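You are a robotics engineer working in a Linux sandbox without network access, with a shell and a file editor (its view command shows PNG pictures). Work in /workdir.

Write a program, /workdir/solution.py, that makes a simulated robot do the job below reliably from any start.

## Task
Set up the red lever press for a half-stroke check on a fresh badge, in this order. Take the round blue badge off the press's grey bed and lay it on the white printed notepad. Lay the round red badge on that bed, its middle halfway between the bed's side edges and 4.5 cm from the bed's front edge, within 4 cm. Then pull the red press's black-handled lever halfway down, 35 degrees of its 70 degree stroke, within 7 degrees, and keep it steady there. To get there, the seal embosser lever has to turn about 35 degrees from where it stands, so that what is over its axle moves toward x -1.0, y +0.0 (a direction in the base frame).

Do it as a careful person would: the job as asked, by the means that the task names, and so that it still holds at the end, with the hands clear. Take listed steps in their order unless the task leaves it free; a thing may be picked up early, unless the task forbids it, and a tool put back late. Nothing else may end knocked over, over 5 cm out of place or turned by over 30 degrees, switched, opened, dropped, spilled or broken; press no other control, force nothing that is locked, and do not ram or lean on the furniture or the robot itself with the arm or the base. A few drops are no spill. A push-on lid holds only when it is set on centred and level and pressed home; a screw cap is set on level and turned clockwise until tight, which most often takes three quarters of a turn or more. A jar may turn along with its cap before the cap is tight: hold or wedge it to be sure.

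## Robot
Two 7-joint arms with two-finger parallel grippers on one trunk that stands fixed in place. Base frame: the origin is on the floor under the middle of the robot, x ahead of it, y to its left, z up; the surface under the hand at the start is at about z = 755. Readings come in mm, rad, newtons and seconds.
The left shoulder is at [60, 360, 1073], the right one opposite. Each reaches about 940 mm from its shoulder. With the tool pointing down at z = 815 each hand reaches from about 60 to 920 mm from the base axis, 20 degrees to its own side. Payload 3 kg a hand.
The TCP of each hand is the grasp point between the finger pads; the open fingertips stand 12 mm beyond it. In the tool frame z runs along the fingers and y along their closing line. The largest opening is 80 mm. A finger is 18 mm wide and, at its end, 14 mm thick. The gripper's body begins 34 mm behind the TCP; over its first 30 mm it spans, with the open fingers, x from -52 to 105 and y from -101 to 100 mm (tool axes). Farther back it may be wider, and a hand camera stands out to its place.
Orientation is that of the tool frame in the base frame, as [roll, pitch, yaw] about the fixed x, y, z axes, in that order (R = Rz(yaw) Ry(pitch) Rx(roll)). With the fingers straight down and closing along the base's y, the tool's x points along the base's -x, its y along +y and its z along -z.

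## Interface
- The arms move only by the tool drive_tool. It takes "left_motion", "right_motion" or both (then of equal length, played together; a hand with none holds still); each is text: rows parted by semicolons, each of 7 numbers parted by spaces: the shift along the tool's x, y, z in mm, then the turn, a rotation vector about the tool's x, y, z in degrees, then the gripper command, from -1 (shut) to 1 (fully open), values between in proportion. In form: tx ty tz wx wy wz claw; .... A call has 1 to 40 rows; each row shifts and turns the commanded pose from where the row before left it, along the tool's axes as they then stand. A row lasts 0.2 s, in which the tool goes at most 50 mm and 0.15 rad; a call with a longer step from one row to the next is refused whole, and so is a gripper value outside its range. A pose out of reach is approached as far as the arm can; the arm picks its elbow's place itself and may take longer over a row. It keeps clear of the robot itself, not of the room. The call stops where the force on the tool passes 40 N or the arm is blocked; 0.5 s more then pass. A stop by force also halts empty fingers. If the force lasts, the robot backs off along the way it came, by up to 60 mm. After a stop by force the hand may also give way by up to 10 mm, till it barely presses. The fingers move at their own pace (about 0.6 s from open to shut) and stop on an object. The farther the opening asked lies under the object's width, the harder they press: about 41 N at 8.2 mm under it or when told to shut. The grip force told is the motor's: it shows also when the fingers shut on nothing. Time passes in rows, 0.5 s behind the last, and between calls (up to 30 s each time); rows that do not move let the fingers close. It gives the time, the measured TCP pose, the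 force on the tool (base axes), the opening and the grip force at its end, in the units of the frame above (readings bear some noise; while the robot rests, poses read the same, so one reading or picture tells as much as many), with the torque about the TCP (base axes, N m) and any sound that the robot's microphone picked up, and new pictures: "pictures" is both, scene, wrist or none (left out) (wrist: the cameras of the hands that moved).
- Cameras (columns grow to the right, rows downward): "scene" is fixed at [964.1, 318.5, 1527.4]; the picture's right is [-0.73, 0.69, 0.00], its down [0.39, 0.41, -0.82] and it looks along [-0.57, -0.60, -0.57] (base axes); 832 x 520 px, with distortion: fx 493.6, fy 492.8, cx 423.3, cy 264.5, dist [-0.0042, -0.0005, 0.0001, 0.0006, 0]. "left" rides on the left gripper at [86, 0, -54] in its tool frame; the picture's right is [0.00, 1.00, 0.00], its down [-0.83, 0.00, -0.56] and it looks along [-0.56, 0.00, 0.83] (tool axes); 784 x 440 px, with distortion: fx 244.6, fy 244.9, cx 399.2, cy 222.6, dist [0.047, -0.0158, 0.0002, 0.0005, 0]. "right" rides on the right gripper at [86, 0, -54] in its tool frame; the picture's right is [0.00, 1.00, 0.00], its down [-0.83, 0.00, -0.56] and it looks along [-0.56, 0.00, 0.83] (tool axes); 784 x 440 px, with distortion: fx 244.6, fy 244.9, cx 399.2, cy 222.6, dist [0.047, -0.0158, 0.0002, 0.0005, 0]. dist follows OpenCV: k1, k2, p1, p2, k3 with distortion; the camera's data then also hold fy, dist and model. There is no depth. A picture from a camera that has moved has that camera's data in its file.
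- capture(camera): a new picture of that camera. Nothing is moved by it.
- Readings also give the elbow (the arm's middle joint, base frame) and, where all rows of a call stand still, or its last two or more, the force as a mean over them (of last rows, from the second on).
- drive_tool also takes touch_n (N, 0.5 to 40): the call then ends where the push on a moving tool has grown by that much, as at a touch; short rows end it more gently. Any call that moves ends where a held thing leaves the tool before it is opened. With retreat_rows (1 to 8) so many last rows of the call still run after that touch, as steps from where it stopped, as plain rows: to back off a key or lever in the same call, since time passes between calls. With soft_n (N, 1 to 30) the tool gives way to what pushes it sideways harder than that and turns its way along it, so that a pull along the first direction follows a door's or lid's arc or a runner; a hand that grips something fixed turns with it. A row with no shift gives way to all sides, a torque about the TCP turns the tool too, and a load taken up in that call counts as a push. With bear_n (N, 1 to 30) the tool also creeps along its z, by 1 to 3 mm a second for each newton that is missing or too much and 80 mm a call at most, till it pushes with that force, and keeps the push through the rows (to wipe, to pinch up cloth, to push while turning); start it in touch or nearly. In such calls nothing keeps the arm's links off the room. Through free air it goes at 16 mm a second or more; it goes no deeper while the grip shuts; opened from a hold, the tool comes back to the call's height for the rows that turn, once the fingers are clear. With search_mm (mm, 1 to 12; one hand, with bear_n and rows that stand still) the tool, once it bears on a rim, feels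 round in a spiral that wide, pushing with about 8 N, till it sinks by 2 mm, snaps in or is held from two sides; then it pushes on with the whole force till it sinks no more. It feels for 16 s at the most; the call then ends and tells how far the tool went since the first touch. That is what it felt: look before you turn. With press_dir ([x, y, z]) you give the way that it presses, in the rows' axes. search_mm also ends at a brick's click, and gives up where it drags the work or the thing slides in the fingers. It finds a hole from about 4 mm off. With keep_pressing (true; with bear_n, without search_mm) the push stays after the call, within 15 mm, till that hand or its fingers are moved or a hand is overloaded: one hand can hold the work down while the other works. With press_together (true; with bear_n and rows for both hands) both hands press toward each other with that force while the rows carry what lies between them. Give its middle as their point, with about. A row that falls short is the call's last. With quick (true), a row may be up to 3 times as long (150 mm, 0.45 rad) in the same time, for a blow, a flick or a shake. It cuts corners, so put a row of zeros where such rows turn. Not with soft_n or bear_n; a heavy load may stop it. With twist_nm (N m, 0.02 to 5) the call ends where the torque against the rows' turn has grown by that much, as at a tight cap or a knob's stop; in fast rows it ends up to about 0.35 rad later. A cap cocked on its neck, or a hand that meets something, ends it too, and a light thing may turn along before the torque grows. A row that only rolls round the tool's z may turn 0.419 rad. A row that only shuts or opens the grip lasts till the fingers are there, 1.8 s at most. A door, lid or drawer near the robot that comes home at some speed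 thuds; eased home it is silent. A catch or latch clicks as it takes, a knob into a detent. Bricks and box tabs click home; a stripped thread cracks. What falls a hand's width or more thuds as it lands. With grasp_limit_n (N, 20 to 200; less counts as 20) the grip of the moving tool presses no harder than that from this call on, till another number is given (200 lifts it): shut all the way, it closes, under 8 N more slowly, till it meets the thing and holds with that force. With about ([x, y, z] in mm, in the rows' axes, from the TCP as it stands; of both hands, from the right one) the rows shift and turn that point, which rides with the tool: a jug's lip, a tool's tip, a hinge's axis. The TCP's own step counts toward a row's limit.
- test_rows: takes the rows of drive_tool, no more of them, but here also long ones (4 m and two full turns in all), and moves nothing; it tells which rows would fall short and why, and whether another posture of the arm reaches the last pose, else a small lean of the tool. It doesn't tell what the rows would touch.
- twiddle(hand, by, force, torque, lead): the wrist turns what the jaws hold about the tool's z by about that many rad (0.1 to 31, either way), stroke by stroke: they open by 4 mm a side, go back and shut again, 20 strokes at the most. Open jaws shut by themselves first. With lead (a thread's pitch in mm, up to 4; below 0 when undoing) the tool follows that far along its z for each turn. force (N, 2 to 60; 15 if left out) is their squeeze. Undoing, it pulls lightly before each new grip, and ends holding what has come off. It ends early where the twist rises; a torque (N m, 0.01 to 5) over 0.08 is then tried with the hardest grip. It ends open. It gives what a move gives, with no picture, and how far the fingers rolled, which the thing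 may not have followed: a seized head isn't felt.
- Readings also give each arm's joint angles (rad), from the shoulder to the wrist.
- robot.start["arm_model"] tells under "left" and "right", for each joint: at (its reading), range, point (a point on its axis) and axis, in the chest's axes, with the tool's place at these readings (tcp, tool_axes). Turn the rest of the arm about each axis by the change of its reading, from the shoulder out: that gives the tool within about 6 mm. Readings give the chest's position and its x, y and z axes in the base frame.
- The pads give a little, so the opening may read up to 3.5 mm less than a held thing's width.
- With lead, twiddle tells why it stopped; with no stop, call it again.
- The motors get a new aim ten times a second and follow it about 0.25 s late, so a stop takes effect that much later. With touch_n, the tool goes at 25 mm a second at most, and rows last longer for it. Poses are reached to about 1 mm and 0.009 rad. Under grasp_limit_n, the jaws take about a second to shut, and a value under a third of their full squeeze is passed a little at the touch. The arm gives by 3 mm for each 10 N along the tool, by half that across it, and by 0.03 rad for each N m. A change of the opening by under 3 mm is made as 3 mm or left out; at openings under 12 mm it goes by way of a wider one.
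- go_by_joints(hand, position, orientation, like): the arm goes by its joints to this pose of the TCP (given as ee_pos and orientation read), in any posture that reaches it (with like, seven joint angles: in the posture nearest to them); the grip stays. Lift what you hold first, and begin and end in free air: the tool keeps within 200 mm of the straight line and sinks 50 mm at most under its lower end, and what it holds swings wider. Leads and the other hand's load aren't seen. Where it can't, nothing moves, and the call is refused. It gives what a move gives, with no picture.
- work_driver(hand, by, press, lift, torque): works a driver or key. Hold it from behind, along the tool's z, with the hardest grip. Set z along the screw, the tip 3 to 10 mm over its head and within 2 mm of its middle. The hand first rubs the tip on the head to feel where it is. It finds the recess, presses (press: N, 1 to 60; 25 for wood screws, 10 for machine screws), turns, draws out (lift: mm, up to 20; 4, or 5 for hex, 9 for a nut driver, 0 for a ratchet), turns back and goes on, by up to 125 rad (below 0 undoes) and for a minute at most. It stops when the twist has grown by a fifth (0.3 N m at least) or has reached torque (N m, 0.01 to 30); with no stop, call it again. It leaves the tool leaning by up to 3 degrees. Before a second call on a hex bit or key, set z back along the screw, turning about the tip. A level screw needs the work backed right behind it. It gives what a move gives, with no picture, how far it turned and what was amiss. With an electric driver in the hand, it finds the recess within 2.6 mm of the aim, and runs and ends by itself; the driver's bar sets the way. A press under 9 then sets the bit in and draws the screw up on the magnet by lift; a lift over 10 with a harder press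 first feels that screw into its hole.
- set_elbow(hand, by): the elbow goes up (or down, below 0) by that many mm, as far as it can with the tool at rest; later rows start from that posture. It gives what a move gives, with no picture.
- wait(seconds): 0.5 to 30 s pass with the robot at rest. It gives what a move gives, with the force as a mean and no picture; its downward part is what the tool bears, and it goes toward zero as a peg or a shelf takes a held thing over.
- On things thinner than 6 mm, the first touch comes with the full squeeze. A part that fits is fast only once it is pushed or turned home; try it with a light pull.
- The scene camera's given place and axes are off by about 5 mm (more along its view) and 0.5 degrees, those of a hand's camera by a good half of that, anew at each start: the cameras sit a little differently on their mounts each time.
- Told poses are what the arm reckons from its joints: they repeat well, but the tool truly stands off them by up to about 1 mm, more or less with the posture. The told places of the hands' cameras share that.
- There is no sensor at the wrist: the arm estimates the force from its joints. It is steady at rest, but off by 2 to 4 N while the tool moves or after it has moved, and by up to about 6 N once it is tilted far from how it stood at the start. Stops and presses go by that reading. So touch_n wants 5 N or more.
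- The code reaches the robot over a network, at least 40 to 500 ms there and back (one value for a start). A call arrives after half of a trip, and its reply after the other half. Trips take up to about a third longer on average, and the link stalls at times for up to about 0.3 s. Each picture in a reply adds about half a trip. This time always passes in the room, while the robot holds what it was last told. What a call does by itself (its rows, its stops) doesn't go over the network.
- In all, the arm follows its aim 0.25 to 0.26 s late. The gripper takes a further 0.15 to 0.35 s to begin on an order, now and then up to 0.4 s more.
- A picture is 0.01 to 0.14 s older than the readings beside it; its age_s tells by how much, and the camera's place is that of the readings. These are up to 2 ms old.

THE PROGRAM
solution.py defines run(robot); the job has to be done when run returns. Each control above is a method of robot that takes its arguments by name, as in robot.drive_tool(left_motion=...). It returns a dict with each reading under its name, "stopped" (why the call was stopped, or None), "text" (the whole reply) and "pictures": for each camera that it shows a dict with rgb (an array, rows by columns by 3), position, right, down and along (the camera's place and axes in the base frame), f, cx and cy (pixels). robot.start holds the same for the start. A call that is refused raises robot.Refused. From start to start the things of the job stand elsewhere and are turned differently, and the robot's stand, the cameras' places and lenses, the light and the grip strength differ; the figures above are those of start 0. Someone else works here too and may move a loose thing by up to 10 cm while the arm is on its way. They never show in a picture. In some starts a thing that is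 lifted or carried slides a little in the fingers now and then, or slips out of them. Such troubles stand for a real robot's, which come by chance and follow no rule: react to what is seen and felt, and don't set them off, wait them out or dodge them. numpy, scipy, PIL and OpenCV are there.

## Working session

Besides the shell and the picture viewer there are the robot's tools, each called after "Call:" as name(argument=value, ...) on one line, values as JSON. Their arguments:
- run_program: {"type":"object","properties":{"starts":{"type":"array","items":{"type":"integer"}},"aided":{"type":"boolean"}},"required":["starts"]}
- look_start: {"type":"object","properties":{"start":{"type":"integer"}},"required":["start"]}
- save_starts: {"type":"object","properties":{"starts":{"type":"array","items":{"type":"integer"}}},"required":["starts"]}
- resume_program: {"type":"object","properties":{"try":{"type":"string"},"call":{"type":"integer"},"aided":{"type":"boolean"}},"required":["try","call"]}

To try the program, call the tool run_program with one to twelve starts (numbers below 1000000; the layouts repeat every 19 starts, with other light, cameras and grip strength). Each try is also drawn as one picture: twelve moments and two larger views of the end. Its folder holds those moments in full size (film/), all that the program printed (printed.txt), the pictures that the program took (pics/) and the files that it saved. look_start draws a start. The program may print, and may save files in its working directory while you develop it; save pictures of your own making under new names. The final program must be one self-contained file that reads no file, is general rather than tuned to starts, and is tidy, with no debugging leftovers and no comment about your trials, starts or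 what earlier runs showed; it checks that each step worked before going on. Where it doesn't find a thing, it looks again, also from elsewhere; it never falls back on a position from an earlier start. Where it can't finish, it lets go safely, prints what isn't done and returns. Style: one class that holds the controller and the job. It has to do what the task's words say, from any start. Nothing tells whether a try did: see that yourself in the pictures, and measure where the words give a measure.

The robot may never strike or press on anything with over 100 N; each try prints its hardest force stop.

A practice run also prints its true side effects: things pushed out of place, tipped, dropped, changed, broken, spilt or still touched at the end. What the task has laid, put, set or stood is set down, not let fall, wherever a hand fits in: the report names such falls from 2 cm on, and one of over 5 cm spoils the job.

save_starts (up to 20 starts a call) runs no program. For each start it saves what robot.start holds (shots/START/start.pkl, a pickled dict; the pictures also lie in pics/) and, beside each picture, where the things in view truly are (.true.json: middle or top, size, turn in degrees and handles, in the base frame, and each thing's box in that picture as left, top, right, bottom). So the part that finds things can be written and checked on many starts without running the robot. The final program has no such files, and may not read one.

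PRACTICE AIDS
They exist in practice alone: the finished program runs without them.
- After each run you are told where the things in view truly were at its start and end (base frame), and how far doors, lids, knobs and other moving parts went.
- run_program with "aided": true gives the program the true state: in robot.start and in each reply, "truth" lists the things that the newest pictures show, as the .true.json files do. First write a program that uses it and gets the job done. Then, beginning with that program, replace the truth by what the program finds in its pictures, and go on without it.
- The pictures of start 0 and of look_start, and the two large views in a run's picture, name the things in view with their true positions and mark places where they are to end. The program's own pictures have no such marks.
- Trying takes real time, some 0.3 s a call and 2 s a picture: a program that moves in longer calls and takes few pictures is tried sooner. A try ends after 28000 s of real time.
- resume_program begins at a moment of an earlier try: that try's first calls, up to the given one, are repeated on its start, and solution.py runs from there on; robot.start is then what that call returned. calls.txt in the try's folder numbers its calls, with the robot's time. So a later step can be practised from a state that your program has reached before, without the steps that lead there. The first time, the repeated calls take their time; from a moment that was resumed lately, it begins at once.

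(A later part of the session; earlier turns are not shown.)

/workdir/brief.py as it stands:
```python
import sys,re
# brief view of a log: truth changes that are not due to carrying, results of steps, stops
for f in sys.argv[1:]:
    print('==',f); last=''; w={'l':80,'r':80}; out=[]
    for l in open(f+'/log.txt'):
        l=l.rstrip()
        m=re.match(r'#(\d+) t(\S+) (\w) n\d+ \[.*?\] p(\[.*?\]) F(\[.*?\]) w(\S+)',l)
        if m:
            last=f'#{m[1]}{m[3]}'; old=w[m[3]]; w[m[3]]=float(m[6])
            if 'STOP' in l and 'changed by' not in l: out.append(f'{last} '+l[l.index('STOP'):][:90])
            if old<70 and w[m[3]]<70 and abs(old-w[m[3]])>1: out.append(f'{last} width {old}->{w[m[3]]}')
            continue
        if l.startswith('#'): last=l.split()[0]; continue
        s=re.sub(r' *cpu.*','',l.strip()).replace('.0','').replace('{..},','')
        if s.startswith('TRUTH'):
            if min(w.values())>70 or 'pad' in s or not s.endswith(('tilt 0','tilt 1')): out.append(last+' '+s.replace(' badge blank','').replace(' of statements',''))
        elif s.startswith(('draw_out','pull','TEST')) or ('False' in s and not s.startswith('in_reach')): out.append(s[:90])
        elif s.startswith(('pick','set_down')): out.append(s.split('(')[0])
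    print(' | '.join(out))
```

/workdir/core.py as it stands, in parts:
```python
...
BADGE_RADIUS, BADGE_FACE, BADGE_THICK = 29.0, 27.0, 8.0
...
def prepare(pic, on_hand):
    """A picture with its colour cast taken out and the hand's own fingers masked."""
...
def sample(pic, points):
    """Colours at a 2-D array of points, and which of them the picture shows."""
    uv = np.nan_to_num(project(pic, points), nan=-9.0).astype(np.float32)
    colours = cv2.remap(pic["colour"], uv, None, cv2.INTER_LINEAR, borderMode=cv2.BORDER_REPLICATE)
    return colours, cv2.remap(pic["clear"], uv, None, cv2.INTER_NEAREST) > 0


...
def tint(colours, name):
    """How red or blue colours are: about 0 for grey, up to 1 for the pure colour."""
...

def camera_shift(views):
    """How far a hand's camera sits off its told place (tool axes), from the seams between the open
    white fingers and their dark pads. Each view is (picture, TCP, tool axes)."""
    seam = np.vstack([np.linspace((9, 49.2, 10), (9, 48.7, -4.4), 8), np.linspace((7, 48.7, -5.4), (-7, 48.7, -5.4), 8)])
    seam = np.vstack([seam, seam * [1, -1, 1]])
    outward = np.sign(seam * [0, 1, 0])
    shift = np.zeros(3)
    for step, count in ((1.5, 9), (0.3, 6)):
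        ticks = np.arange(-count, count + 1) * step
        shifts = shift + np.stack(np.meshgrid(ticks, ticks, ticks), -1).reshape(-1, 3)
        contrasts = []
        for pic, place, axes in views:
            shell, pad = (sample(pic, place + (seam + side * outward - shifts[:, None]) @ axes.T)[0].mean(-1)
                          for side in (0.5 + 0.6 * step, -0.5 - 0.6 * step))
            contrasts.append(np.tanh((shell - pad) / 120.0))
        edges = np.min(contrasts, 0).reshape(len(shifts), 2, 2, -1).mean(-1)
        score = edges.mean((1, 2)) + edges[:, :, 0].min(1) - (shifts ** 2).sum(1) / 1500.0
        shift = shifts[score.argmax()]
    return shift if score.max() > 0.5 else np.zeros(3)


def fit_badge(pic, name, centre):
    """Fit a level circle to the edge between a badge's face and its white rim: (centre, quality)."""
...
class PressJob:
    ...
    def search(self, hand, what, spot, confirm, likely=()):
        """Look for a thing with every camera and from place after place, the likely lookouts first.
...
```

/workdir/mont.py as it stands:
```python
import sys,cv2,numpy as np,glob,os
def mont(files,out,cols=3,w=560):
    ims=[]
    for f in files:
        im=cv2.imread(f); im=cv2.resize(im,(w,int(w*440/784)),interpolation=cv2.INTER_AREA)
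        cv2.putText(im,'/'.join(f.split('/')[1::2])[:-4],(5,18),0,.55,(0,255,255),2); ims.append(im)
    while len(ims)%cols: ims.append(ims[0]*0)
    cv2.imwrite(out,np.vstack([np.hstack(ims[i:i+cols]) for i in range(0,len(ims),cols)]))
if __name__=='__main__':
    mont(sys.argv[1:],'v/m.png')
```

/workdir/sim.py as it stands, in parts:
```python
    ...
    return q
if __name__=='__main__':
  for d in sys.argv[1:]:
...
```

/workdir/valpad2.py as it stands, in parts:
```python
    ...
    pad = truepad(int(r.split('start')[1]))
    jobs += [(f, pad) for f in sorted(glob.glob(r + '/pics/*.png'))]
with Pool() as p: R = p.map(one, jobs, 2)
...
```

```bash
cd /workdir && cp core_v5.py solution.py && python3 brief.py runs/044_* | cut -c1-700; sed -n '95,215p' runs/044_start5734/log.txt | cut -c1-170 | sed 's/ q\[[^]]*\]\?//'
```

```text
== runs/044_start5734
pick | set_down | pick | #65l STOP stopped in row 16 (left hand): the held thing left the tool; the commanded pose is no | #65l width 56.2->0.0 | pick | #89l STOP stopped in row 5 (left hand): the held thing left the tool; the commanded pose is now | #89l width 56.6->30.2 | pick | #113l STOP stopped in row 9 (left hand): the held thing left the tool; the commanded pose is now | #113l width 56.3->0.0 | spot_badge(red,[539.6, 48.8, 755],1300) -> False [542.9, 47, 755] | pick(left,red) -> False | spot_badge(red,[539.4, 48.6, 755],1300) -> False [542.2, 45.8, 755] | pick(left,red) -> False | spot_badge(red,[539.1, 48.7, 755],1300) -> False [542.7, 48.3, 755] | pick(left,red) -> False | spot_badg
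== runs/044_start5753
pick | set_down | pick | set_down | pull(right,00) -> True
== runs/044_start5772
pick | set_down | pick | set_down | pull(right,00) -> True
== runs/044_start5791
pick | set_down | pick | set_down | pull(right,-0.50) -> True
== runs/044_start5810
pick | set_down | pick | set_down | pull(right,-0.75) -> True
== runs/044_start5827
pick | set_down | pick | set_down | pull(right,-0.50) -> True
== runs/044_start5846
pick | #32r STOP stopped in row 16 (right hand): the held thing left the tool; the commanded pose is n | #32r width 55.9->1.9 | pick | set_down | pick | set_down | pull(right,-0.50) -> True
== runs/044_start5870
pick | #32r STOP stopped in row 14 (right hand): the held thing left the tool; the commanded pose is n | #32r width 56.3->21.3 | pick | set_down | pick | set_down | pull(right,-0.75) -> True
== runs/044_start5871
pick | set_down | pick | set_down | pull(right,-0.50) -> True
== runs/044_start5900
pick | #32r STOP stopped in row 19 (right hand): the held thing left the tool; the commanded pose is n | #32r width 56.3->0.0 | pick | set_down | pick | set_down | pull(right,00) -> True
== runs/044_start5914
pick | #32r STOP stopped in row 17 (right hand): the held thing left the tool; the commanded pose is n | #32r width 56.5->40.8 | pick | set_down | pick | set_down | pull(right,00) -> True
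== runs/044_start5934
draw_out(right,[608.5, -149.2, 795]) -> None | draw_out(right,[562.8, -150.3, 795]) -> None | pick | set_down | pick | set_down | pull(right,0.50) -> True
  look(left) -> {..}  cpu 0.0
  spot_badge({..},red,[520.0, -120.0, 755.0],480.00) -> True [644.4, -9.2, 755.0] cpu 0.3
#51 t91.8 l n4 [] p[589.1, 17.4, 1203.3] F[0.6, 1.3, 1.1] w80.0 
#52 capture left
  look(left) -> {..}  cpu 0.0
  spot_badge({..},red,[644.4, -9.2, 755.0],120.00) -> True [644.5, -9.5, 755.0] cpu 0.1
  search(left,..,()) -> None  cpu 0.5
  in_reach[445.6, -150.2, 808.9, 0.0, 15.0] -> True  cpu 0.0
  plan(left) -> [642, -11, 30] [642, -11, 30] [642, 69, 30] [405, 69, 30] [446, -25, 0] [446, -150, 0] [446, -150, 0]  cpu 4.0
#54 t101.8 l n20 [] p[610.5, -22.7, 894.9] F[-1.2, -0.8, 1.3] w80.0 
#55 t102.8 l n1 [] p[610.2, -23.4, 895.1] F[0.4, 0.5, 1.0] w80.0 
#56 capture left
  look(left) -> {..}  cpu 0.0
  spot_badge({..},red,[644.5, -9.5, 755.0],130.00) -> True [645.6, -10.2, 755.0] cpu 0.1
#57 t105.0 l n3 [] p[629.5, -12.2, 812.0] F[-1.2, -0.4, 0.3] w80.0 
#58 capture left
  look(left) -> {..}  cpu 0.0
  spot_badge({..},red,[644.5, -9.5, 755.0],130.00) -> True [646.5, -10.1, 755.0] cpu 0.1
#59 t107.1 l n3 [] p[640.9, -7.2, 785.3] F[-1.5, -1.4, 0.9] w80.0 
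#60 t109.9 l n9 ['touch_n'] p[641.9, -7.3, 773.5] F[0.8, 0.5, -0.5] w80.0 
#61 t112.2 l n21 ['touch_n'] p[641.6, -7.1, 769.5] F[-1.3, -1.0, 1.5] w80.0 STOP stopped in row 7 (left hand): the force on t
#62 t113.3 l n1 [] p[641.0, -7.8, 770.5] F[-0.7, 0.0, 0.5] w80.0 
#63 t115.3 l n1 [] p[641.0, -7.8, 770.6] F[-0.8, -0.1, 0.4] w56.2 
  close_on(left,[641.3, -7.3, 768.9, 30.0, 15.0]) -> True  cpu 0.0
  pick(left,red) -> True  cpu 4.5
  in_reach[412.0, -150.2, 1205.0, 0.0, 15.0] -> True  cpu 0.0
  plan(left) -> [641, -8, 30] [641, -8, 30] [641, 72, 30] [405, 72, 30] [446, -25, 0] [446, -150, 0] [446, -150, 0]  cpu 0.2
#65 t120.2 l n39 [] p[538.3, 71.5, 820.4] F[-0.3, 0.2, 0.6] w0.0 STOP stopped in row 16 (left hand): the held thing left the 
#66 t122.0 l n1 [] p[538.3, 71.6, 820.2] F[-0.3, 0.4, 0.4] w79.5 
#67 t125.7 l n14 [] p[514.7, 58.8, 1205.3] F[-0.6, 0.3, 0.0] w79.5 
#68 capture left
  look(left) -> {..}  cpu 0.0
  spot_badge({..},red,[520.0, -120.0, 755.0],480.00) -> True [578.6, 75.6, 755.0] cpu 0.3
#69 t129.4 l n10 [] p[563.8, 74.7, 1205.2] F[-1.4, -1.0, -2.1] w79.5 
#70 capture left
  look(left) -> {..}  cpu 0.0
  spot_badge({..},red,[578.6, 75.6, 755.0],120.00) -> True [578.3, 75.6, 755.0] cpu 0.2
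  search(left,..,([364.8, -150.3, 1015.0, 0.0, 5.0])) -> None  cpu 0.6
  in_reach[445.6, -150.2, 808.9, 0.0, 15.0] -> True  cpu 0.0
  plan(left) -> [576, 77, -30] [576, 77, -30] [446, -25, 0] [446, -150, 0] [446, -150, 0]  cpu 2.0
#72 t135.6 l n11 [] p[545.9, 93.9, 893.7] F[0.4, -2.0, -0.1] w79.5 
#73 capture left
  look(left) -> {..}  cpu 0.0
  spot_badge({..},red,[578.3, 75.6, 755.0],130.00) -> True [582.4, 71.5, 755.0] cpu 0.2
#74 t137.8 l n3 [] p[566.3, 82.9, 813.1] F[-0.4, -2.5, -0.2] w79.5 
#75 capture left
  look(left) -> {..}  cpu 0.0
  spot_badge({..},red,[578.3, 75.6, 755.0],130.00) -> True [585.4, 69.3, 755.0] cpu 0.3
#76 t140.2 l n3 [] p[546.2, 93.9, 894.4] F[0.0, -1.5, 0.9] w79.5 
#77 capture left
  look(left) -> {..}  cpu 0.0
  spot_badge({..},red,[578.3, 75.6, 755.0],130.00) -> True [582.3, 71.9, 755.0] cpu 0.2
  in_reach[445.6, -150.2, 808.9, 0.0, 15.0] -> True  cpu 0.0
  plan(left) -> [580, 73, -30] [580, 73, -30] [446, -25, 0] [446, -150, 0] [446, -150, 0]  cpu 2.0
#79 t144.4 l n1 [] p[550.6, 90.2, 894.5] F[-0.6, -0.9, -1.3] w79.5 
#80 capture left
  look(left) -> {..}  cpu 0.0
  spot_badge({..},red,[582.3, 71.9, 755.0],130.00) -> True [582.0, 71.8, 755.0] cpu 0.2
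#81 t146.9 l n3 [] p[568.9, 79.6, 812.2] F[-0.2, 0.0, 1.5] w79.5 
#82 capture left
  look(left) -> {..}  cpu 0.0
  spot_badge({..},red,[582.3, 71.9, 755.0],130.00) -> True [585.0, 69.9, 755.0] cpu 0.4
#83 t149.4 l n4 [] p[582.5, 71.0, 784.5] F[-0.4, -2.2, 1.3] w79.5 
#84 t152.0 l n8 ['touch_n'] p[582.6, 71.2, 774.3] F[0.3, -2.3, 2.6] w79.5 
#85 t153.1 l n23 ['touch_n'] p[582.4, 71.4, 774.3] F[-0.5, -2.5, 2.2] w79.5 STOP stopped in row 1 (left hand): the force on t
#86 t154.1 l n1 [] p[582.5, 71.5, 775.3] F[-0.4, -2.8, 0.3] w79.5 
#87 t156.1 l n1 [] p[582.6, 71.6, 775.3] F[-0.2, -2.5, 0.4] w56.6 
  close_on(left,[582.3, 71.4, 768.9, -30.0, 15.0]) -> True  cpu 0.0
  pick(left,red) -> True  cpu 5.7
  in_reach[412.0, -150.2, 1205.0, 0.0, 15.0] -> True  cpu 0.0
  plan(left) -> [583, 72, -30] [583, 72, -30] [446, -25, 0] [446, -150, 0] [446, -150, 0]  cpu 0.1
#89 t158.2 l n22 [] p[577.3, 68.8, 821.0] F[0.8, -1.7, 0.7] w30.2 STOP stopped in row 5 (left hand): the held thing left the
#90 t160.1 l n1 [] p[577.5, 68.7, 821.0] F[-0.2, -1.5, 2.4] w80.0 
#91 t163.8 l n14 [] p[553.5, 82.8, 1204.4] F[-0.1, -0.3, 0.6] w80.0 
#92 capture left
  look(left) -> {..}  cpu 0.0
  spot_badge({..},red,[520.0, -120.0, 755.0],480.00) -> True [579.8, 76.2, 755.0] cpu 0.3
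#93 t167.2 l n9 [] p[564.6, 75.4, 1205.4] F[-1.0, -0.9, 1.4] w80.0 
#94 capture left
  look(left) -> {..}  cpu 0.0
  spot_badge({..},red,[579.8, 76.2, 755.0],120.00) -> True [578.9, 76.8, 755.0] cpu 0.2
  search(left,..,([364.8, -150.3, 1015.0, 0.0, 5.0])) -> None  cpu 0.6
  in_reach[445.6, -150.2, 808.9, 0.0, 15.0] -> True  cpu 0.0
  plan(left) -> [576, 78, -30] [576, 78, -30] [446, -25, 0] [446, -150, 0] [446, -150, 0]  cpu 2.0
#96 t173.4 l n11 [] p[546.2, 95.4, 894.8] F[-0.3, -0.8, 0.8] w80.0 
#97 capture left
  look(left) -> {..}  cpu 0.0
  spot_badge({..},red,[578.9, 76.8, 755.0],130.00) -> True [582.6, 72.5, 755.0] cpu 0.2
#98 t175.6 l n3 [] p[566.7, 83.6, 811.5] F[0.1, -1.4, -0.2] w80.0 
#99 capture left
  look(left) -> {..}  cpu 0.0
  spot_badge({..},red,[578.9, 76.8, 755.0],130.00) -> True [585.9, 70.0, 755.0] cpu 0.3
#100 t177.9 l n3 [] p[546.7, 95.1, 894.1] F[-0.6, -0.5, -0.5] w80.0 
#101 capture left
  look(left) -> {..}  cpu 0.0
  spot_badge({..},red,[578.9, 76.8, 755.0],130.00) -> True [582.6, 72.7, 755.0] cpu 0.2
  in_reach[445.6, -150.2, 808.9, 0.0, 15.0] -> True  cpu 0.0
  plan(left) -> [580, 74, -30] [580, 74, -30] [446, -25, 0] [446, -150, 0] [446, -150, 0]  cpu 2.0
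#103 t182.2 l n1 [] p[550.6, 90.8, 895.4] F[-0.8, -1.1, 0.8] w80.0 
#104 capture left
  look(left) -> {..}  cpu 0.0
  spot_badge({..},red,[582.6, 72.7, 755.0],130.00) -> True [582.4, 72.7, 755.0] cpu 0.2
#105 t184.5 l n3 [] p[569.6, 79.4, 811.8] F[0.6, -1.5, 0.8] w80.0 
#106 capture left
  look(left) -> {..}  cpu 0.0
  spot_badge({..},red,[582.6, 72.7, 755.0],130.00) -> True [585.9, 70.6, 755.0] cpu 0.4
#107 t187.1 l n4 [] p[583.8, 72.8, 785.4] F[1.2, -0.6, 1.4] w80.0 
#108 t189.8 l n9 ['touch_n'] p[582.8, 72.3, 774.3] F[1.6, -0.5, 2.6] w80.0 
#109 t191.1 l n23 ['touch_n'] p[582.6, 72.5, 774.3] F[0.5, 0.3, 1.2] w80.0 STOP stopped in row 2 (left hand): the force on the 
#110 t192.2 l n1 [] p[583.1, 71.8, 774.6] F[0.1, 1.5, 0.6] w80.0 
#111 t194.2 l n1 [] p[583.3, 71.8, 774.7] F[-0.2, 1.2, 0.6] w56.3 
  close_on(left,[583.2, 72.2, 768.9, -30.0, 15.0]) -> True  cpu 0.0
  pick(left,red) -> True  cpu 5.6
  in_reach[412.0, -150.2, 1205.0, 0.0, 15.0] -> True  cpu 0.0
  plan(left) -> [583, 72, -30] [583, 72, -30] [446, -25, 0] [446, -150, 0] [446, -150, 0]  cpu 0.1
#113 t197.4 l n22 [] p[508.7, 18.9, 821.7] F[-0.2, -0.2, 0.3] w0.0 STOP stopped in row 9 (left hand): the held thing left the
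#114 t199.3 l n1 [] p[508.8, 19.0, 821.8] F[-0.3, -0.9, 0.4] w80.0 
#115 t202.9 l n14 [] p[482.7, 25.0, 1205.2] F[-0.7, 0.7, -0.3] w80.0 
#116 capture left
  look(left) -> {..}  cpu 0.0
  spot_badge({..},red,[520.0, -120.0, 755.0],480.00) -> True [540.6, 48.8, 755.0] cpu 0.3
```

View /workdir/runs/044_start5734/film.png

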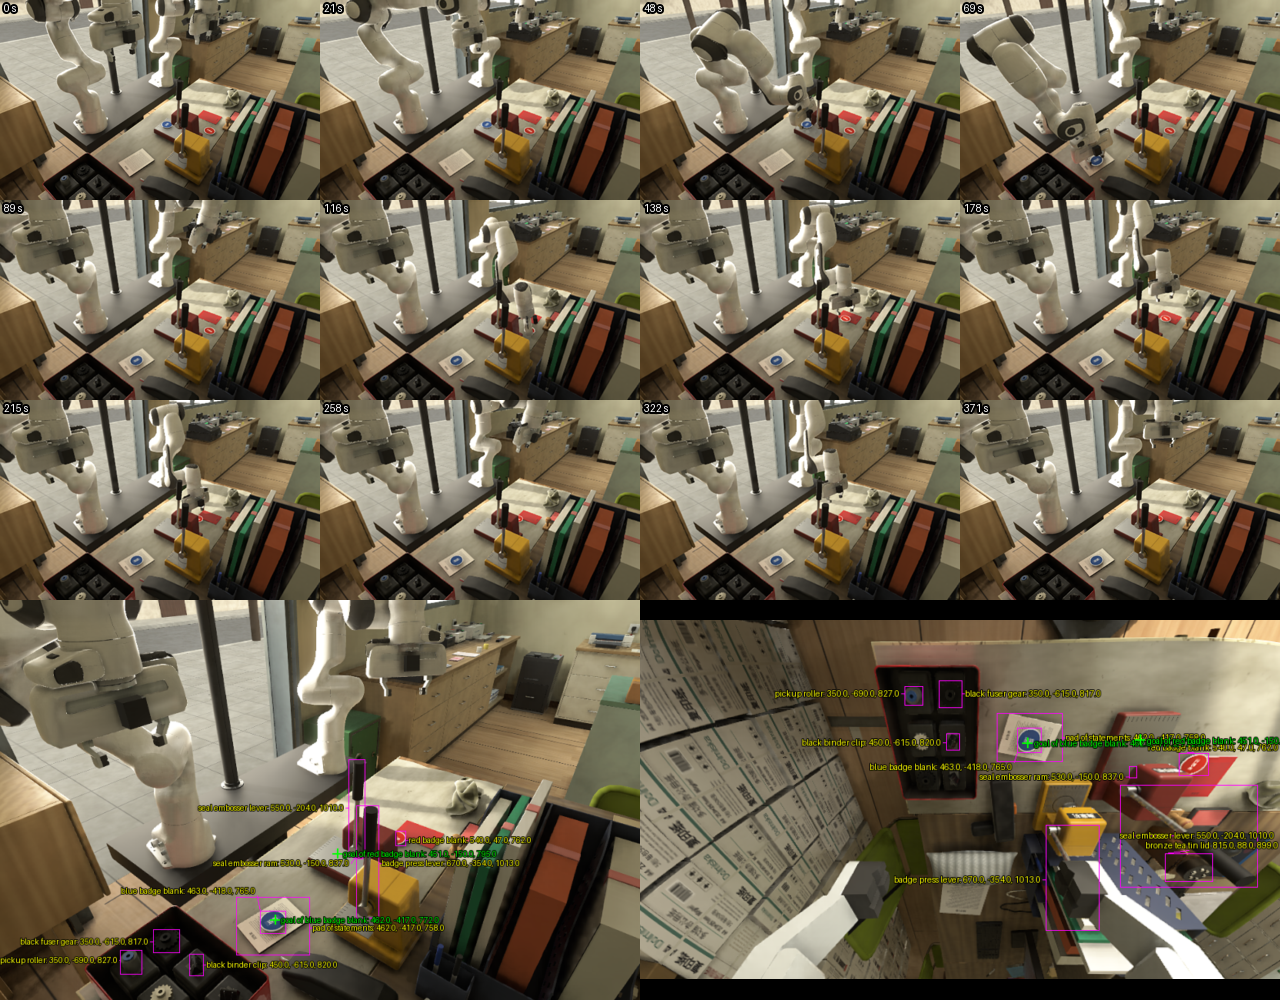

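```bash
cd /workdir && sed -n '215,262p' runs/044_start5734/log.txt | cut -c1-150 | sed 's/ q\[[^]]*\]\?//' | grep -v "look(" ; ls runs/044_start5734/pics/*left.png | tr '\n' ' ' | sed 's#runs/044_start5734/pics/##g'; cat runs/044_start5734/pics/$(ls runs/044_start5734/pics | grep left.json | tail -1); ls *.py; grep -h -A12 "membership" shots/15/pics/*scene*.true.json 2>/dev/null | head -30
```

```text
  spot_badge({..},red,[520.0, -120.0, 755.0],480.00) -> True [540.6, 48.8, 755.0] cpu 0.3
#117 t206.1 l n8 [] p[525.3, 49.0, 1204.6] F[-1.6, -1.5, -0.3] w80.0 
#118 capture left
  spot_badge({..},red,[540.6, 48.8, 755.0],120.00) -> True [539.6, 48.8, 755.0] cpu 0.1
  search(left,..,([364.8, -150.3, 1015.0, 0.0, 5.0])) -> None  cpu 0.5
  in_reach[445.6, -150.2, 808.9, 0.0, 15.0] -> True  cpu 0.0
  plan(left) -> [537, 50, -15] [537, 50, -15] [446, -25, 0] [446, -150, 0] [446, -150, 0]  cpu 2.2
#120 t212.4 l n11 [] p[502.6, 58.9, 894.2] F[-0.1, -0.7, 0.7] w80.0 
#121 capture left
  spot_badge({..},red,[539.6, 48.8, 755.0],130.00) -> True [542.9, 47.0, 755.0] cpu 0.6
#122 t215.0 l n3 [] p[525.6, 52.3, 812.8] F[1.2, 0.9, 1.7] w80.0 
#123 capture left
  spot_badge({..},red,[539.6, 48.8, 755.0],130.00) -> False [542.9, 47.0, 755.0] cpu 0.4
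  pick(left,red) -> False  cpu 3.3
#124 t219.6 l n14 [] p[496.7, 60.4, 1204.9] F[0.1, -0.2, -1.1] w80.0 
#125 capture left
  spot_badge({..},red,[520.0, -120.0, 755.0],480.00) -> True [540.7, 48.7, 755.0] cpu 0.3
#126 t222.9 l n8 [] p[525.8, 47.7, 1204.7] F[0.7, -0.2, 1.5] w80.0 
#127 capture left
  spot_badge({..},red,[540.7, 48.7, 755.0],120.00) -> True [539.4, 48.6, 755.0] cpu 0.1
  search(left,..,([364.8, -150.3, 1015.0, 0.0, 5.0])) -> None  cpu 0.5
  in_reach[445.6, -150.2, 808.9, 0.0, 15.0] -> True  cpu 0.0
  plan(left) -> [537, 51, -45] [537, 51, -45] [446, -25, 0] [446, -150, 0] [446, -150, 0]  cpu 2.2
#129 t229.4 l n11 [] p[513.6, 76.2, 894.2] F[-0.3, -1.4, 1.6] w80.0 
#130 capture left
  spot_badge({..},red,[539.4, 48.6, 755.0],130.00) -> True [542.2, 45.8, 755.0] cpu 0.5
#131 t231.9 l n3 [] p[528.5, 58.7, 812.8] F[0.0, -0.8, 0.9] w80.0 
#132 capture left
  spot_badge({..},red,[539.4, 48.6, 755.0],130.00) -> False [542.2, 45.8, 755.0] cpu 0.6
  pick(left,red) -> False  cpu 3.4
#133 t236.6 l n14 [] p[507.6, 80.5, 1205.6] F[-0.9, 0.0, 0.7] w80.0 
#134 capture left
  spot_badge({..},red,[520.0, -120.0, 755.0],480.00) -> True [541.0, 48.4, 755.0] cpu 0.4
#135 t240.7 l n12 [] p[526.2, 47.8, 1204.6] F[0.5, 0.4, 0.3] w80.0 
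#136 capture left
  spot_badge({..},red,[541.0, 48.4, 755.0],120.00) -> True [539.1, 48.7, 755.0] cpu 0.1
  search(left,..,([364.8, -150.3, 1015.0, 0.0, 5.0])) -> None  cpu 0.6
  in_reach[445.6, -150.2, 808.9, 0.0, 15.0] -> True  cpu 0.0
  plan(left) -> [536, 48, 15] [536, 48, 15] [360, 48, 15] [446, -25, 0] [446, -150, 0] [446, -150, 0]  cpu 2.4
000_left.png 002_left.png 053_left.png 056_left.png 057_left.png 059_left.png 061_left.png 063_left.png 065_left.png 071_left.png 073_left.png 086_left.png 089_left.png 092_left.png 095_left.png 097_left.png 100_left.png 103_left.png 114_left.png 117_left.png 120_left.png 122_left.png 125_left.png 128_left.png 130_left.png 142_left.png 144_left.png 147_left.png 150_left.png 152_left.png 154_left.png 158_left.png 160_left.png 162_left.png 164_left.png 168_left.png 170_left.png 172_left.png 175_left.png 178_left.png 180_left.png 183_left.png 185_left.png 188_left.png 190_left.png 193_left.png 195_left.png 198_left.png 200_left.png 203_left.png 205_left.png 209_left.png 211_left.png 213_left.png 215_left.png 219_left.png 221_left.png 223_left.png 225_left.png 229_left.png 231_left.png {"position": [460.6, 127.7, 843.4], "right": [0.7093, 0.7048, -0.0051], "down": [0.4636, -0.4609, 0.7568], "along": [0.531, -0.5392, -0.6538], "f": 244.6, "cx": 399.2, "cy": 222.6, "fy": 244.9, "dist": [0.047, -0.0158, 0.0002, 0.0005, 0], "model": "radial", "age_s": 0.025}brief.py
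core.py
core_v1.py
core_v2.py
core_v3.py
core_v4.py
core_v5.py
core_v6.py
costs.py
ev1.py
ev2.py
ev3.py
explore1.py
geo.py
kin.py
leandbg.py
leantest.py
mont.py
offplan.py
room.py
seam.py
seam2.py
shim.py
shim_plan.py
sim.py
sim2.py
solution.py
sw.py
tiltdbg.py
valbadge.py
valpad.py
valpad2.py
vis.py
```

```bash
cd /workdir && P=runs/044_start5734/pics; python3 mont.py $P/089_left.png $P/092_left.png $P/095_left.png $P/144_left.png $P/147_left.png $P/150_left.png $P/160_left.png $P/170_left.png $P/231_left.png; grep -rh -B1 -A14 '"red membership book"' shots/*/pics/*scene*.true.json 2>/dev/null | head -40; find shots -name "*.true.json" | head -3; cat tiltdbg.py | head -40
```

```text
shots/3/pics/000_scene.true.json
shots/3/pics/000_right.true.json
shots/3/pics/000_left.true.json
import sys, json, numpy as np, cv2
from PIL import Image
import core
for f in sys.argv[1:]:
    d = json.load(open(f[:-4] + '.json')); d['rgb'] = np.array(Image.open(f).convert('RGB'))
    pic = core.prepare(d, True)
    for z in (763, 767, 769, 772):
        print(f[-13:], z, [(c.round(1).tolist(), round(q, 2)) for c, q in core.badge_fits(pic, 'blue', (484, -340), z, 40)][:2])
```

View /workdir/v/m.png

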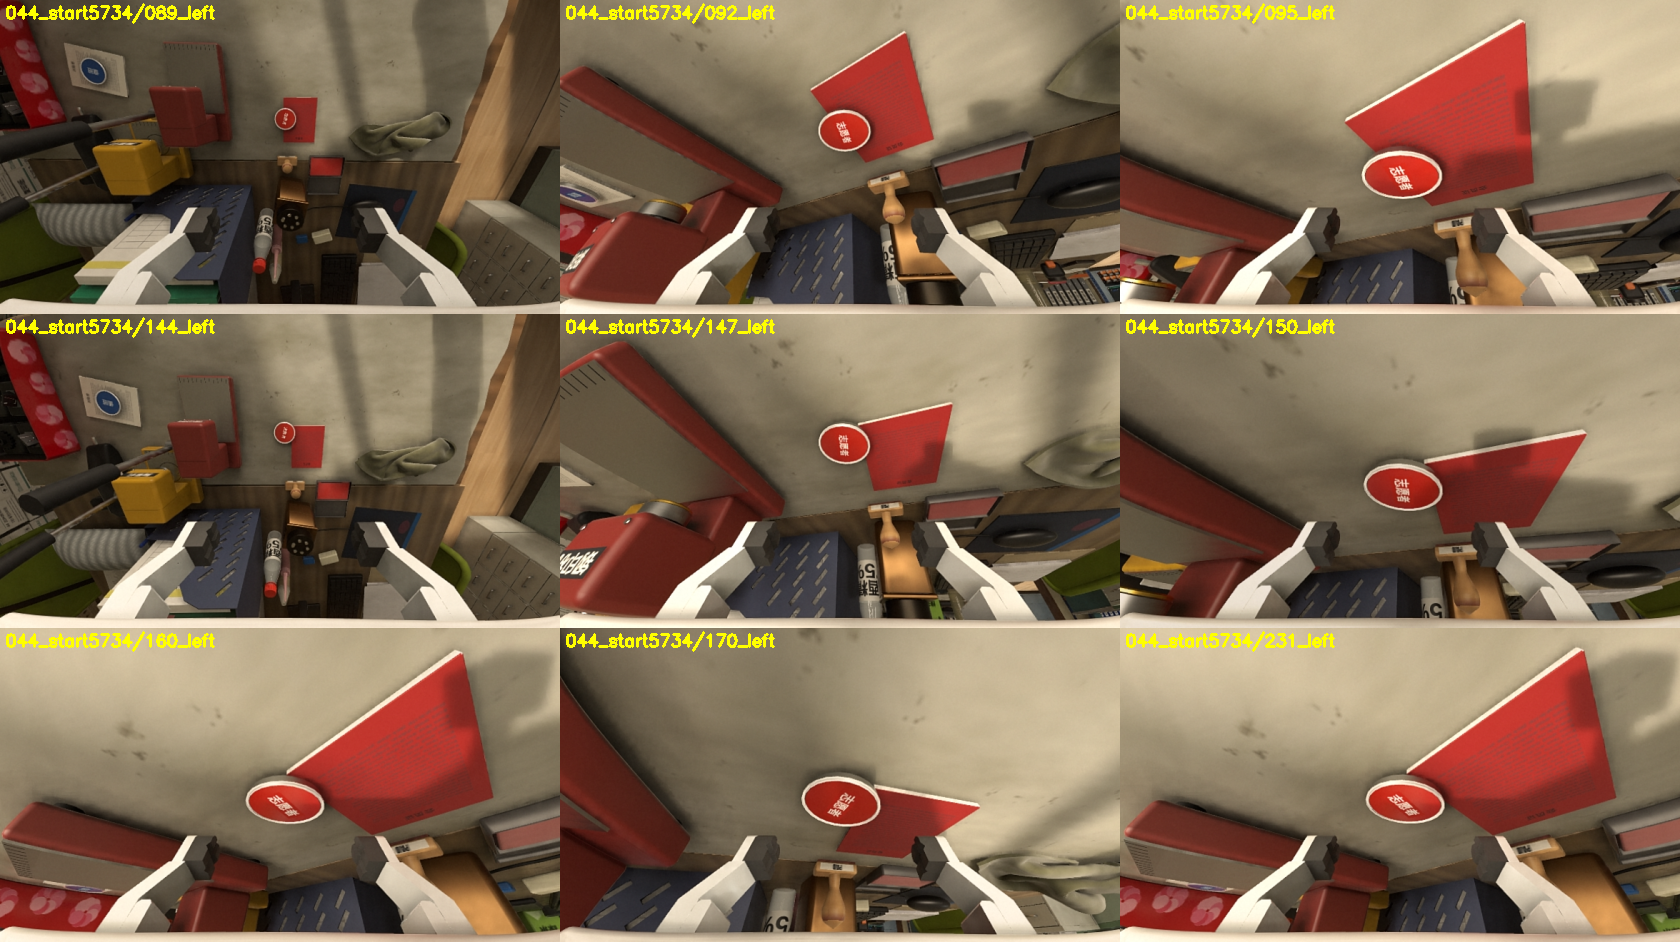

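```bash
cd /workdir && cat > freefit.py <<'E'
import sys,json,re,glob,os,numpy as np
from PIL import Image
from scipy import optimize
import core as C
from core import *

def badge_edge(pic, name, centre):
    angles = np.linspace(0, 2 * np.pi, 48, endpoint=False)
    spokes = np.stack([np.cos(angles), np.sin(angles), 0 * angles], -1)
    radii = np.arange(12.0, 42.0, 0.5)
    colours, seen = sample(pic, centre + spokes[:, None] * radii[:, None])
    strength = tint(colours, name)
    face = np.percentile(strength[:, radii < 22], 75)
    inside = np.minimum(face, np.roll(strength, 10, 1))
    faded = strength <= 0.62 * inside
    falls = faded & ~np.roll(faded, 1, 1) & (inside > 0.2 * face) & seen & (radii > 18)
    found = falls.any(1) & (face >= 0.15)
    return centre + spokes[found] * (radii[falls.argmax(1)][found, None] - 0.25)

def free(pic,name,centre,hs=3.0,ss=0.08):
    eye=pic['position']; edge=badge_edge(pic,name,centre)
    if len(edge)<20: return None
    rays=edge-eye
    slack=0.9+np.linalg.norm(centre-eye)/pic['f']/3
    pixel=np.linalg.norm(centre-eye)/pic['f']
    def misses(p):
        n=np.r_[p[3:],1.0]
        hits=eye+rays*((p[:3]-eye)@n/(rays@n))[:,None]
        return np.linalg.norm(hits-p[:3],axis=1)-BADGE_FACE
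    def res(p):
        m=misses(p)/pixel
        return np.r_[np.sign(m)*np.sqrt(np.log1p(m*m))*0.5,(p[2]-centre[2])/hs,p[3:]/ss]
    f=optimize.least_squares(res,np.r_[centre,0,0],x_scale=[1,1,1,.03,.03])
    return f.x,np.sum(np.abs(misses(f.x))<slack)/48

def load(f,shift):
    d=json.load(open(f[:-4]+'.json')); d['rgb']=np.array(Image.open(f).convert('RGB'))
    for k in ('right','down','along'): d[k]=np.array(d[k])
    pic=prepare(d,True)
    ax=np.stack([-.83*d['down']-.56*d['along'],d['right'],-.56*d['down']+.83*d['along']],1)
    pic['position']=pic['position']+ax@shift
    return pic

def cases(run):
    """(picture file, shift, name, spot, ok) for each close look of a logged run"""
    L=open(run+'/log.txt').read().split('\n')
    sh=[np.array(eval(re.search(r'-> (\[.*?\])',l)[1])) for l in L if 'camera_shift' in l]
    sh=dict(zip(('left','right'),sh))
    pics=sorted(f for f in glob.glob(run+'/pics/*.png') if not os.path.basename(f).startswith('000'))
    k=-1
    for l in L:
        m=re.match(r'#\d+ capture (\w+)',l)
        if m: k+=1; cam=m[1]
        m=re.match(r'\s+spot_badge\(\{..\},(\w+),(\[.*?\]),(\S+)\) -> (\w+) (\[.*?\])',l)
        if m and cam!='scene' and float(m[3])<200:
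            assert cam in pics[k]
            yield pics[k],sh[cam],m[1],np.array(eval(m[5])),m[4]=='True'
if __name__=='__main__':
  for run in sys.argv[1:]:
    for f,sh,name,spot,ok in cases(run):
        pic=load(f,sh); c,q=fit_badge(pic,name,spot+[0,0,8.]); r=free(pic,name,c)
        if r is None: print(f[5:],name,'none'); continue
        p,q2=r
        print(f[5:].replace('/pics',''),name,int(ok),'dist %3.0f'%np.linalg.norm(c-pic['position']),'level',c.round(1),'q %.2f'%q,'free',p[:2].round(1),'dz %4.1f'%(p[2]-c[2]),'slope %4.1f dir %4.0f'%(np.degrees(np.arctan(np.hypot(*p[3:]))),np.degrees(np.arctan2(p[4],p[3]))),'q %.2f'%q2)
E
python3 freefit.py runs/044_start5734 runs/044_start5753 runs/044_start5846 runs/044_start5934
```

```text
044_start5734/009_right.png blue 1 dist 473 level [ 446.1 -151.1  803. ] q 0.98 free [ 446.3 -151.1] dz -0.9 slope  1.8 dir    0 q 1.00
044_start5734/029_right.png blue 1 dist 204 level [ 444.2 -150.3  803. ] q 1.00 free [ 443.6 -150.3] dz  0.9 slope  1.2 dir    2 q 1.00
044_start5734/031_right.png blue 1 dist 129 level [ 444.6 -150.1  803. ] q 1.00 free [ 443.4 -150.1] dz  1.0 slope  1.0 dir   -3 q 1.00
044_start5734/049_right.png blue 1 dist 204 level [ 461.9 -417.5  769. ] q 1.00 free [ 462.  -417.3] dz  0.1 slope  0.9 dir  -23 q 1.00
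044_start5734/056_left.png red 1 dist 531 level [644.4  -9.2 763. ] q 0.99 free [644.6  -9.2] dz -0.4 slope  1.4 dir  -12 q 1.00
044_start5734/065_left.png red 1 dist 531 level [644.5  -9.5 763. ] q 0.99 free [644.7  -9.5] dz -0.4 slope  1.6 dir  -14 q 1.00
044_start5734/071_left.png red 1 dist 212 level [645.6 -10.2 763. ] q 0.99 free [644.1 -11. ] dz  2.2 slope  0.5 dir  -48 q 1.00
044_start5734/073_left.png red 1 dist 140 level [646.5 -10.1 763. ] q 0.98 free [643.1 -11.9] dz  2.9 slope  1.1 dir    1 q 1.00
044_start5734/089_left.png red 1 dist 522 level [578.2  75.7 763. ] q 1.00 free [578.3  75.6] dz  0.2 slope  0.1 dir -117 q 1.00
044_start5734/092_left.png red 1 dist 215 level [582.4  71.6 763. ] q 0.93 free [579.   73.5] dz  4.5 slope  1.3 dir  157 q 1.00
044_start5734/095_left.png red 1 dist 146 level [585.4  69.3 763. ] q 0.79 free [576.5  74.7] dz  7.1 slope  0.5 dir  -52 q 1.00
044_start5734/097_left.png red 1 dist 215 level [582.2  71.8 763. ] q 0.93 free [578.9  73.9] dz  4.5 slope  1.2 dir  148 q 1.00
044_start5734/100_left.png red 1 dist 211 level [582.   71.8 763. ] q 0.93 free [578.8  73.7] dz  4.4 slope  1.5 dir  147 q 1.00
044_start5734/103_left.png red 1 dist 142 level [585.   69.9 763. ] q 0.80 free [576.5  74.7] dz  7.0 slope  0.5 dir  -46 q 1.00
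044_start5734/117_left.png red 1 dist 522 level [578.9  76.8 763. ] q 1.00 free [578.9  76.8] dz  0.0 slope  0.2 dir  -27 q 1.00
044_start5734/120_left.png red 1 dist 216 level [582.6  72.5 763. ] q 0.93 free [579.3  74.5] dz  4.4 slope  1.2 dir  146 q 1.00
044_start5734/122_left.png red 1 dist 145 level [585.9  70.  763. ] q 0.79 free [577.1  75.3] dz  6.9 slope  0.6 dir  -40 q 1.00
044_start5734/125_left.png red 1 dist 215 level [582.7  72.7 763. ] q 0.93 free [579.3  74.7] dz  4.5 slope  1.3 dir  151 q 1.00
044_start5734/128_left.png red 1 dist 213 level [582.4  72.7 763. ] q 0.93 free [579.1  74.6] dz  4.6 slope  1.3 dir  144 q 1.00
044_start5734/130_left.png red 1 dist 141 level [585.9  70.7 763. ] q 0.78 free [577.2  75.7] dz  7.1 slope  0.6 dir  -55 q 1.00
044_start5734/144_left.png red 1 dist 522 level [539.5  48.7 763. ] q 1.00 free [539.6  48.8] dz -0.2 slope  0.6 dir  -35 q 1.00
044_start5734/147_left.png red 1 dist 215 level [543.   47.1 763. ] q 0.77 free [540.1  47.3] dz  3.1 slope  4.8 dir  -91 q 1.00
044_start5734/150_left.png red 0 dist 144 level [546.4  47.2 763. ] q 0.33 free [538.4  47.2] dz  5.0 slope  6.1 dir  -86 q 1.00
044_start5734/154_left.png red 1 dist 522 level [539.4  48.6 763. ] q 1.00 free [539.5  48.6] dz -0.1 slope  0.5 dir  -49 q 1.00
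044_start5734/158_left.png red 1 dist 215 level [542.   45.6 763. ] q 0.64 free [540.3  46.9] dz  2.7 slope  4.7 dir  -91 q 1.00
044_start5734/160_left.png red 0 dist 145 level [544.6  44.  763. ] q 0.35 free [538.7  47.7] dz  4.9 slope  6.2 dir  -86 q 1.00
044_start5734/164_left.png red 1 dist 522 level [539.1  48.7 763. ] q 1.00 free [539.2  48.7] dz -0.1 slope  0.5 dir  -43 q 1.00
044_start5734/168_left.png red 1 dist 214 level [542.7  48.3 763. ] q 0.79 free [539.5  47.2] dz  3.9 slope  5.1 dir  -96 q 1.00
044_start5734/170_left.png red 0 dist 146 level [546.5  50.1 763. ] q 0.34 free [537.9  46.3] dz  5.7 slope  5.8 dir  -83 q 1.00
044_start5734/175_left.png red 1 dist 522 level [539.7  48.8 763. ] q 1.00 free [539.7  48.8] dz -0.2 slope  0.8 dir  -30 q 1.00
044_start5734/178_left.png red 1 dist 214 level [541.   44.6 763. ] q 0.61 free [540.4  46.2] dz  2.4 slope  4.9 dir  -87 q 1.00
044_start5734/180_left.png red 0 dist 146 level [541.2  41.5 763. ] q 0.29 free [539.5  47.8] dz  4.9 slope  6.3 dir  -88 q 1.00
044_start5734/185_left.png red 1 dist 522 level [539.6  48.6 763. ] q 1.00 free [539.7  48.5] dz -0.2 slope  0.7 dir  -36 q 1.00
044_start5734/188_left.png red 1 dist 213 level [541.7  49.7 763. ] q 0.73 free [539.   46.6] dz  4.3 slope  5.7 dir  -93 q 1.00
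044_start5734/190_left.png red 0 dist 143 level [543.8  52.2 763. ] q 0.24 free [537.8  45.4] dz  5.7 slope  5.6 dir  -83 q 1.00
044_start5734/195_left.png red 1 dist 523 level [539.6  48.5 763. ] q 1.00 free [539.7  48.5] dz -0.1 slope  0.5 dir  -41 q 1.00
044_start5734/198_left.png red 1 dist 215 level [539.6  44.7 763. ] q 0.71 free [540.1  46.1] dz  2.2 slope  4.9 dir  -87 q 1.00
044_start5734/200_left.png red 0 dist 144 level [537.7  42.  763. ] q 0.33 free [540.   47.3] dz  4.4 slope  6.0 dir  -90 q 1.00
044_start5734/205_left.png red 1 dist 523 level [539.6  48.6 763. ] q 1.00 free [539.7  48.6] dz -0.1 slope  0.4 dir  -48 q 1.00
044_start5734/209_left.png red 1 dist 215 level [543.2  46.9 763. ] q 0.73 free [540.3  47.3] dz  3.3 slope  4.9 dir  -94 q 1.00
044_start5734/211_left.png red 0 dist 143 level [546.2  47.2 763. ] q 0.33 free [538.   47.5] dz  5.3 slope  6.1 dir  -84 q 1.00
044_start5734/215_left.png red 1 dist 522 level [539.3  48.6 763. ] q 1.00 free [539.3  48.6] dz -0.1 slope  0.5 dir  -54 q 1.00
044_start5734/219_left.png red 1 dist 215 level [537.9  44.9 763. ] q 0.69 free [539.5  46.1] dz  2.4 slope  4.7 dir  -84 q 1.00
044_start5734/221_left.png red 0 dist 144 level [535.2  43.5 763. ] q 0.43 free [540.1  47. ] dz  4.5 slope  5.8 dir  -92 q 1.00
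044_start5734/225_left.png red 1 dist 521 level [539.3  48.7 763. ] q 1.00 free [539.4  48.6] dz -0.1 slope  0.6 dir  -44 q 1.00
044_start5734/229_left.png red 1 dist 215 level [542.   45.6 763. ] q 0.72 free [540.3  47. ] dz  2.6 slope  4.8 dir  -88 q 1.00
044_start5734/231_left.png red 0 dist 145 level [544.9  44.  763. ] q 0.29 free [538.7  47.7] dz  5.1 slope  6.3 dir  -86 q 1.00
044_start5753/008_right.png blue 1 dist 486 level [ 446.1 -152.3  803. ] q 1.00 free [ 446.2 -152.4] dz -0.1 slope  0.5 dir  -13 q 1.00
044_start5753/028_right.png blue 1 dist 215 level [ 446.2 -151.   803. ] q 0.99 free [ 444.2 -151.1] dz  2.4 slope  0.3 dir   17 q 1.00
044_start5753/030_right.png blue 1 dist 144 level [ 447.  -150.7  803. ] q 0.99 free [ 443.8 -150.7] dz  2.4 slope  0.9 dir   30 q 1.00
044_start5753/048_right.png blue 1 dist 216 level [ 459.7 -419.   769. ] q 1.00 free [ 459.  -418.8] dz  1.5 slope  0.7 dir  121 q 1.00
044_start5753/055_left.png red 1 dist 529 level [643.9 -11.9 763. ] q 0.97 free [644.2 -11.9] dz -0.7 slope  2.2 dir  -14 q 1.00
044_start5753/064_left.png red 1 dist 528 level [643.9 -11.5 763. ] q 0.97 free [644.1 -11.6] dz -0.7 slope  2.3 dir  -14 q 1.00
044_start5753/070_left.png red 1 dist 210 level [645.8 -10.3 763. ] q 1.00 free [644.5 -11.1] dz  1.9 slope  1.3 dir  -10 q 1.00
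044_start5753/072_left.png red 1 dist 136 level [645.6 -10.1 763. ] q 1.00 free [643.2 -11.5] dz  2.1 slope  1.4 dir    9 q 1.00
044_start5753/089_left.png red 1 dist 209 level [ 449.1 -151.2  803. ] q 1.00 free [ 447.7 -151.2] dz  1.9 slope  1.5 dir  -13 q 1.00
044_start5846/008_right.png blue 1 dist 479 level [ 546.2 -151.4  803. ] q 1.00 free [ 546.2 -151.3] dz -0.2 slope  0.5 dir  -32 q 1.00
044_start5846/028_right.png blue 1 dist 210 level [ 547.1 -150.4  803. ] q 0.99 free [ 545.  -150.3] dz  2.5 slope  0.4 dir   34 q 1.00
044_start5846/030_right.png blue 1 dist 137 level [ 547.3 -150.2  803. ] q 0.99 free [ 544.5 -150.1] dz  2.0 slope  0.7 dir   14 q 1.00
044_start5846/049_right.png blue 1 dist 519 level [ 507.6 -323.8  763. ] q 0.99 free [ 507.6 -323.6] dz -0.4 slope  1.4 dir   17 q 1.00
044_start5846/054_right.png blue 1 dist 211 level [ 509.8 -321.3  763. ] q 0.37 free [ 508.4 -321.9] dz  2.3 slope  7.1 dir   34 q 1.00
044_start5846/056_right.png blue 1 dist 142 level [ 511.4 -319.2  763. ] q 0.18 free [ 506.1 -322.8] dz  4.9 slope  8.9 dir   36 q 1.00
044_start5846/074_right.png blue 1 dist 216 level [ 472.1 -370.   769. ] q 1.00 free [ 471.4 -370.3] dz  1.5 slope  0.4 dir -137 q 1.00
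044_start5846/080_left.png red 1 dist 532 level [659.3 -27.  763. ] q 1.00 free [659.4 -27.1] dz -0.2 slope  1.2 dir   -7 q 1.00
044_start5846/089_left.png red 1 dist 533 level [659.4 -26.9 763. ] q 1.00 free [659.5 -26.9] dz -0.1 slope  0.9 dir  -11 q 1.00
044_start5846/093_left.png red 1 dist 206 level [658.  -25.2 763. ] q 0.99 free [657.5 -23.4] dz  2.2 slope  0.8 dir   18 q 1.00
044_start5846/095_left.png red 1 dist 134 level [658.2 -25.6 763. ] q 0.98 free [657.5 -22.9] dz  2.0 slope  0.6 dir  -24 q 1.00
044_start5846/112_left.png red 1 dist 209 level [ 549.8 -151.5  803. ] q 0.99 free [ 547.7 -151.5] dz  2.5 slope  0.1 dir  100 q 1.00
044_start5934/008_right.png blue 1 dist 480 level [ 546.4 -149.2  803. ] q 1.00 free [ 546.4 -149.2] dz -0.1 slope  0.4 dir  -20 q 1.00
044_start5934/028_right.png blue 1 dist 211 level [ 546.4 -149.7  803. ] q 0.99 free [ 544.6 -149.6] dz  2.2 slope  0.5 dir  -42 q 1.00
044_start5934/030_right.png blue 1 dist 189 level [ 606.6 -149.8  803. ] q 0.76 free [ 603.6 -149.6] dz  1.5 slope  2.0 dir  -18 q 1.00
044_start5934/032_right.png blue 1 dist 253 level [ 607.4 -149.3  803. ] q 1.00 free [ 606.5 -149.3] dz  0.8 slope  1.3 dir  -21 q 1.00
044_start5934/034_right.png blue 1 dist 251 level [ 607.3 -149.7  803. ] q 1.00 free [ 606.6 -149.7] dz  0.7 slope  1.2 dir  -24 q 1.00
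044_start5934/037_right.png blue 1 dist 189 level [ 608.5 -149.5  803. ] q 0.72 free [ 604.7 -149.2] dz  1.9 slope  2.1 dir  -19 q 1.00
044_start5934/047_right.png blue 1 dist 218 level [ 562.7 -150.   803. ] q 1.00 free [ 560.8 -150. ] dz  2.1 slope  0.7 dir  -31 q 1.00
044_start5934/049_right.png blue 1 dist 219 level [ 562.5 -149.7  803. ] q 1.00 free [ 560.6 -149.7] dz  2.2 slope  0.8 dir  -37 q 1.00
044_start5934/052_right.png blue 1 dist 148 level [ 562.9 -150.3  803. ] q 0.99 free [ 559.7 -150.3] dz  2.1 slope  1.1 dir  -18 q 1.00
044_start5934/062_right.png blue 1 dist 208 level [ 545.5 -149.5  803. ] q 0.99 free [ 543.6 -149.5] dz  2.3 slope  0.5 dir  -53 q 1.00
044_start5934/064_right.png blue 1 dist 211 level [ 545.8 -149.4  803. ] q 0.99 free [ 544.  -149.3] dz  2.3 slope  0.4 dir  -41 q 1.00
044_start5934/067_right.png blue 1 dist 138 level [ 546.2 -149.4  803. ] q 0.99 free [ 543.1 -149.4] dz  2.2 slope  0.8 dir  -30 q 1.00
044_start5934/084_right.png blue 1 dist 212 level [ 440.9 -342.4  769. ] q 1.00 free [ 440.6 -342.2] dz  1.0 slope  0.3 dir -127 q 1.00
044_start5934/091_left.png red 1 dist 523 level [ 405.4 -106.3  763. ] q 0.98 free [ 405.5 -106.3] dz -0.7 slope  1.6 dir   -7 q 0.98
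044_start5934/099_left.png red 1 dist 523 level [ 405.5 -106.1  763. ] q 0.98 free [ 405.6 -106. ] dz -0.7 slope  1.5 dir   -4 q 1.00
044_start5934/103_left.png red 1 dist 214 level [ 407.5 -107.   763. ] q 1.00 free [ 406.7 -107.2] dz  1.1 slope  1.5 dir   -5 q 1.00
044_start5934/105_left.png red 1 dist 142 level [ 407.9 -106.8  763. ] q 1.00 free [ 405.6 -107.5] dz  1.9 slope  2.0 dir    0 q 1.00
044_start5934/121_left.png red 1 dist 213 level [ 549.8 -150.1  803. ] q 1.00 free [ 549.  -150.1] dz  1.1 slope  1.6 dir  -13 q 1.00
```

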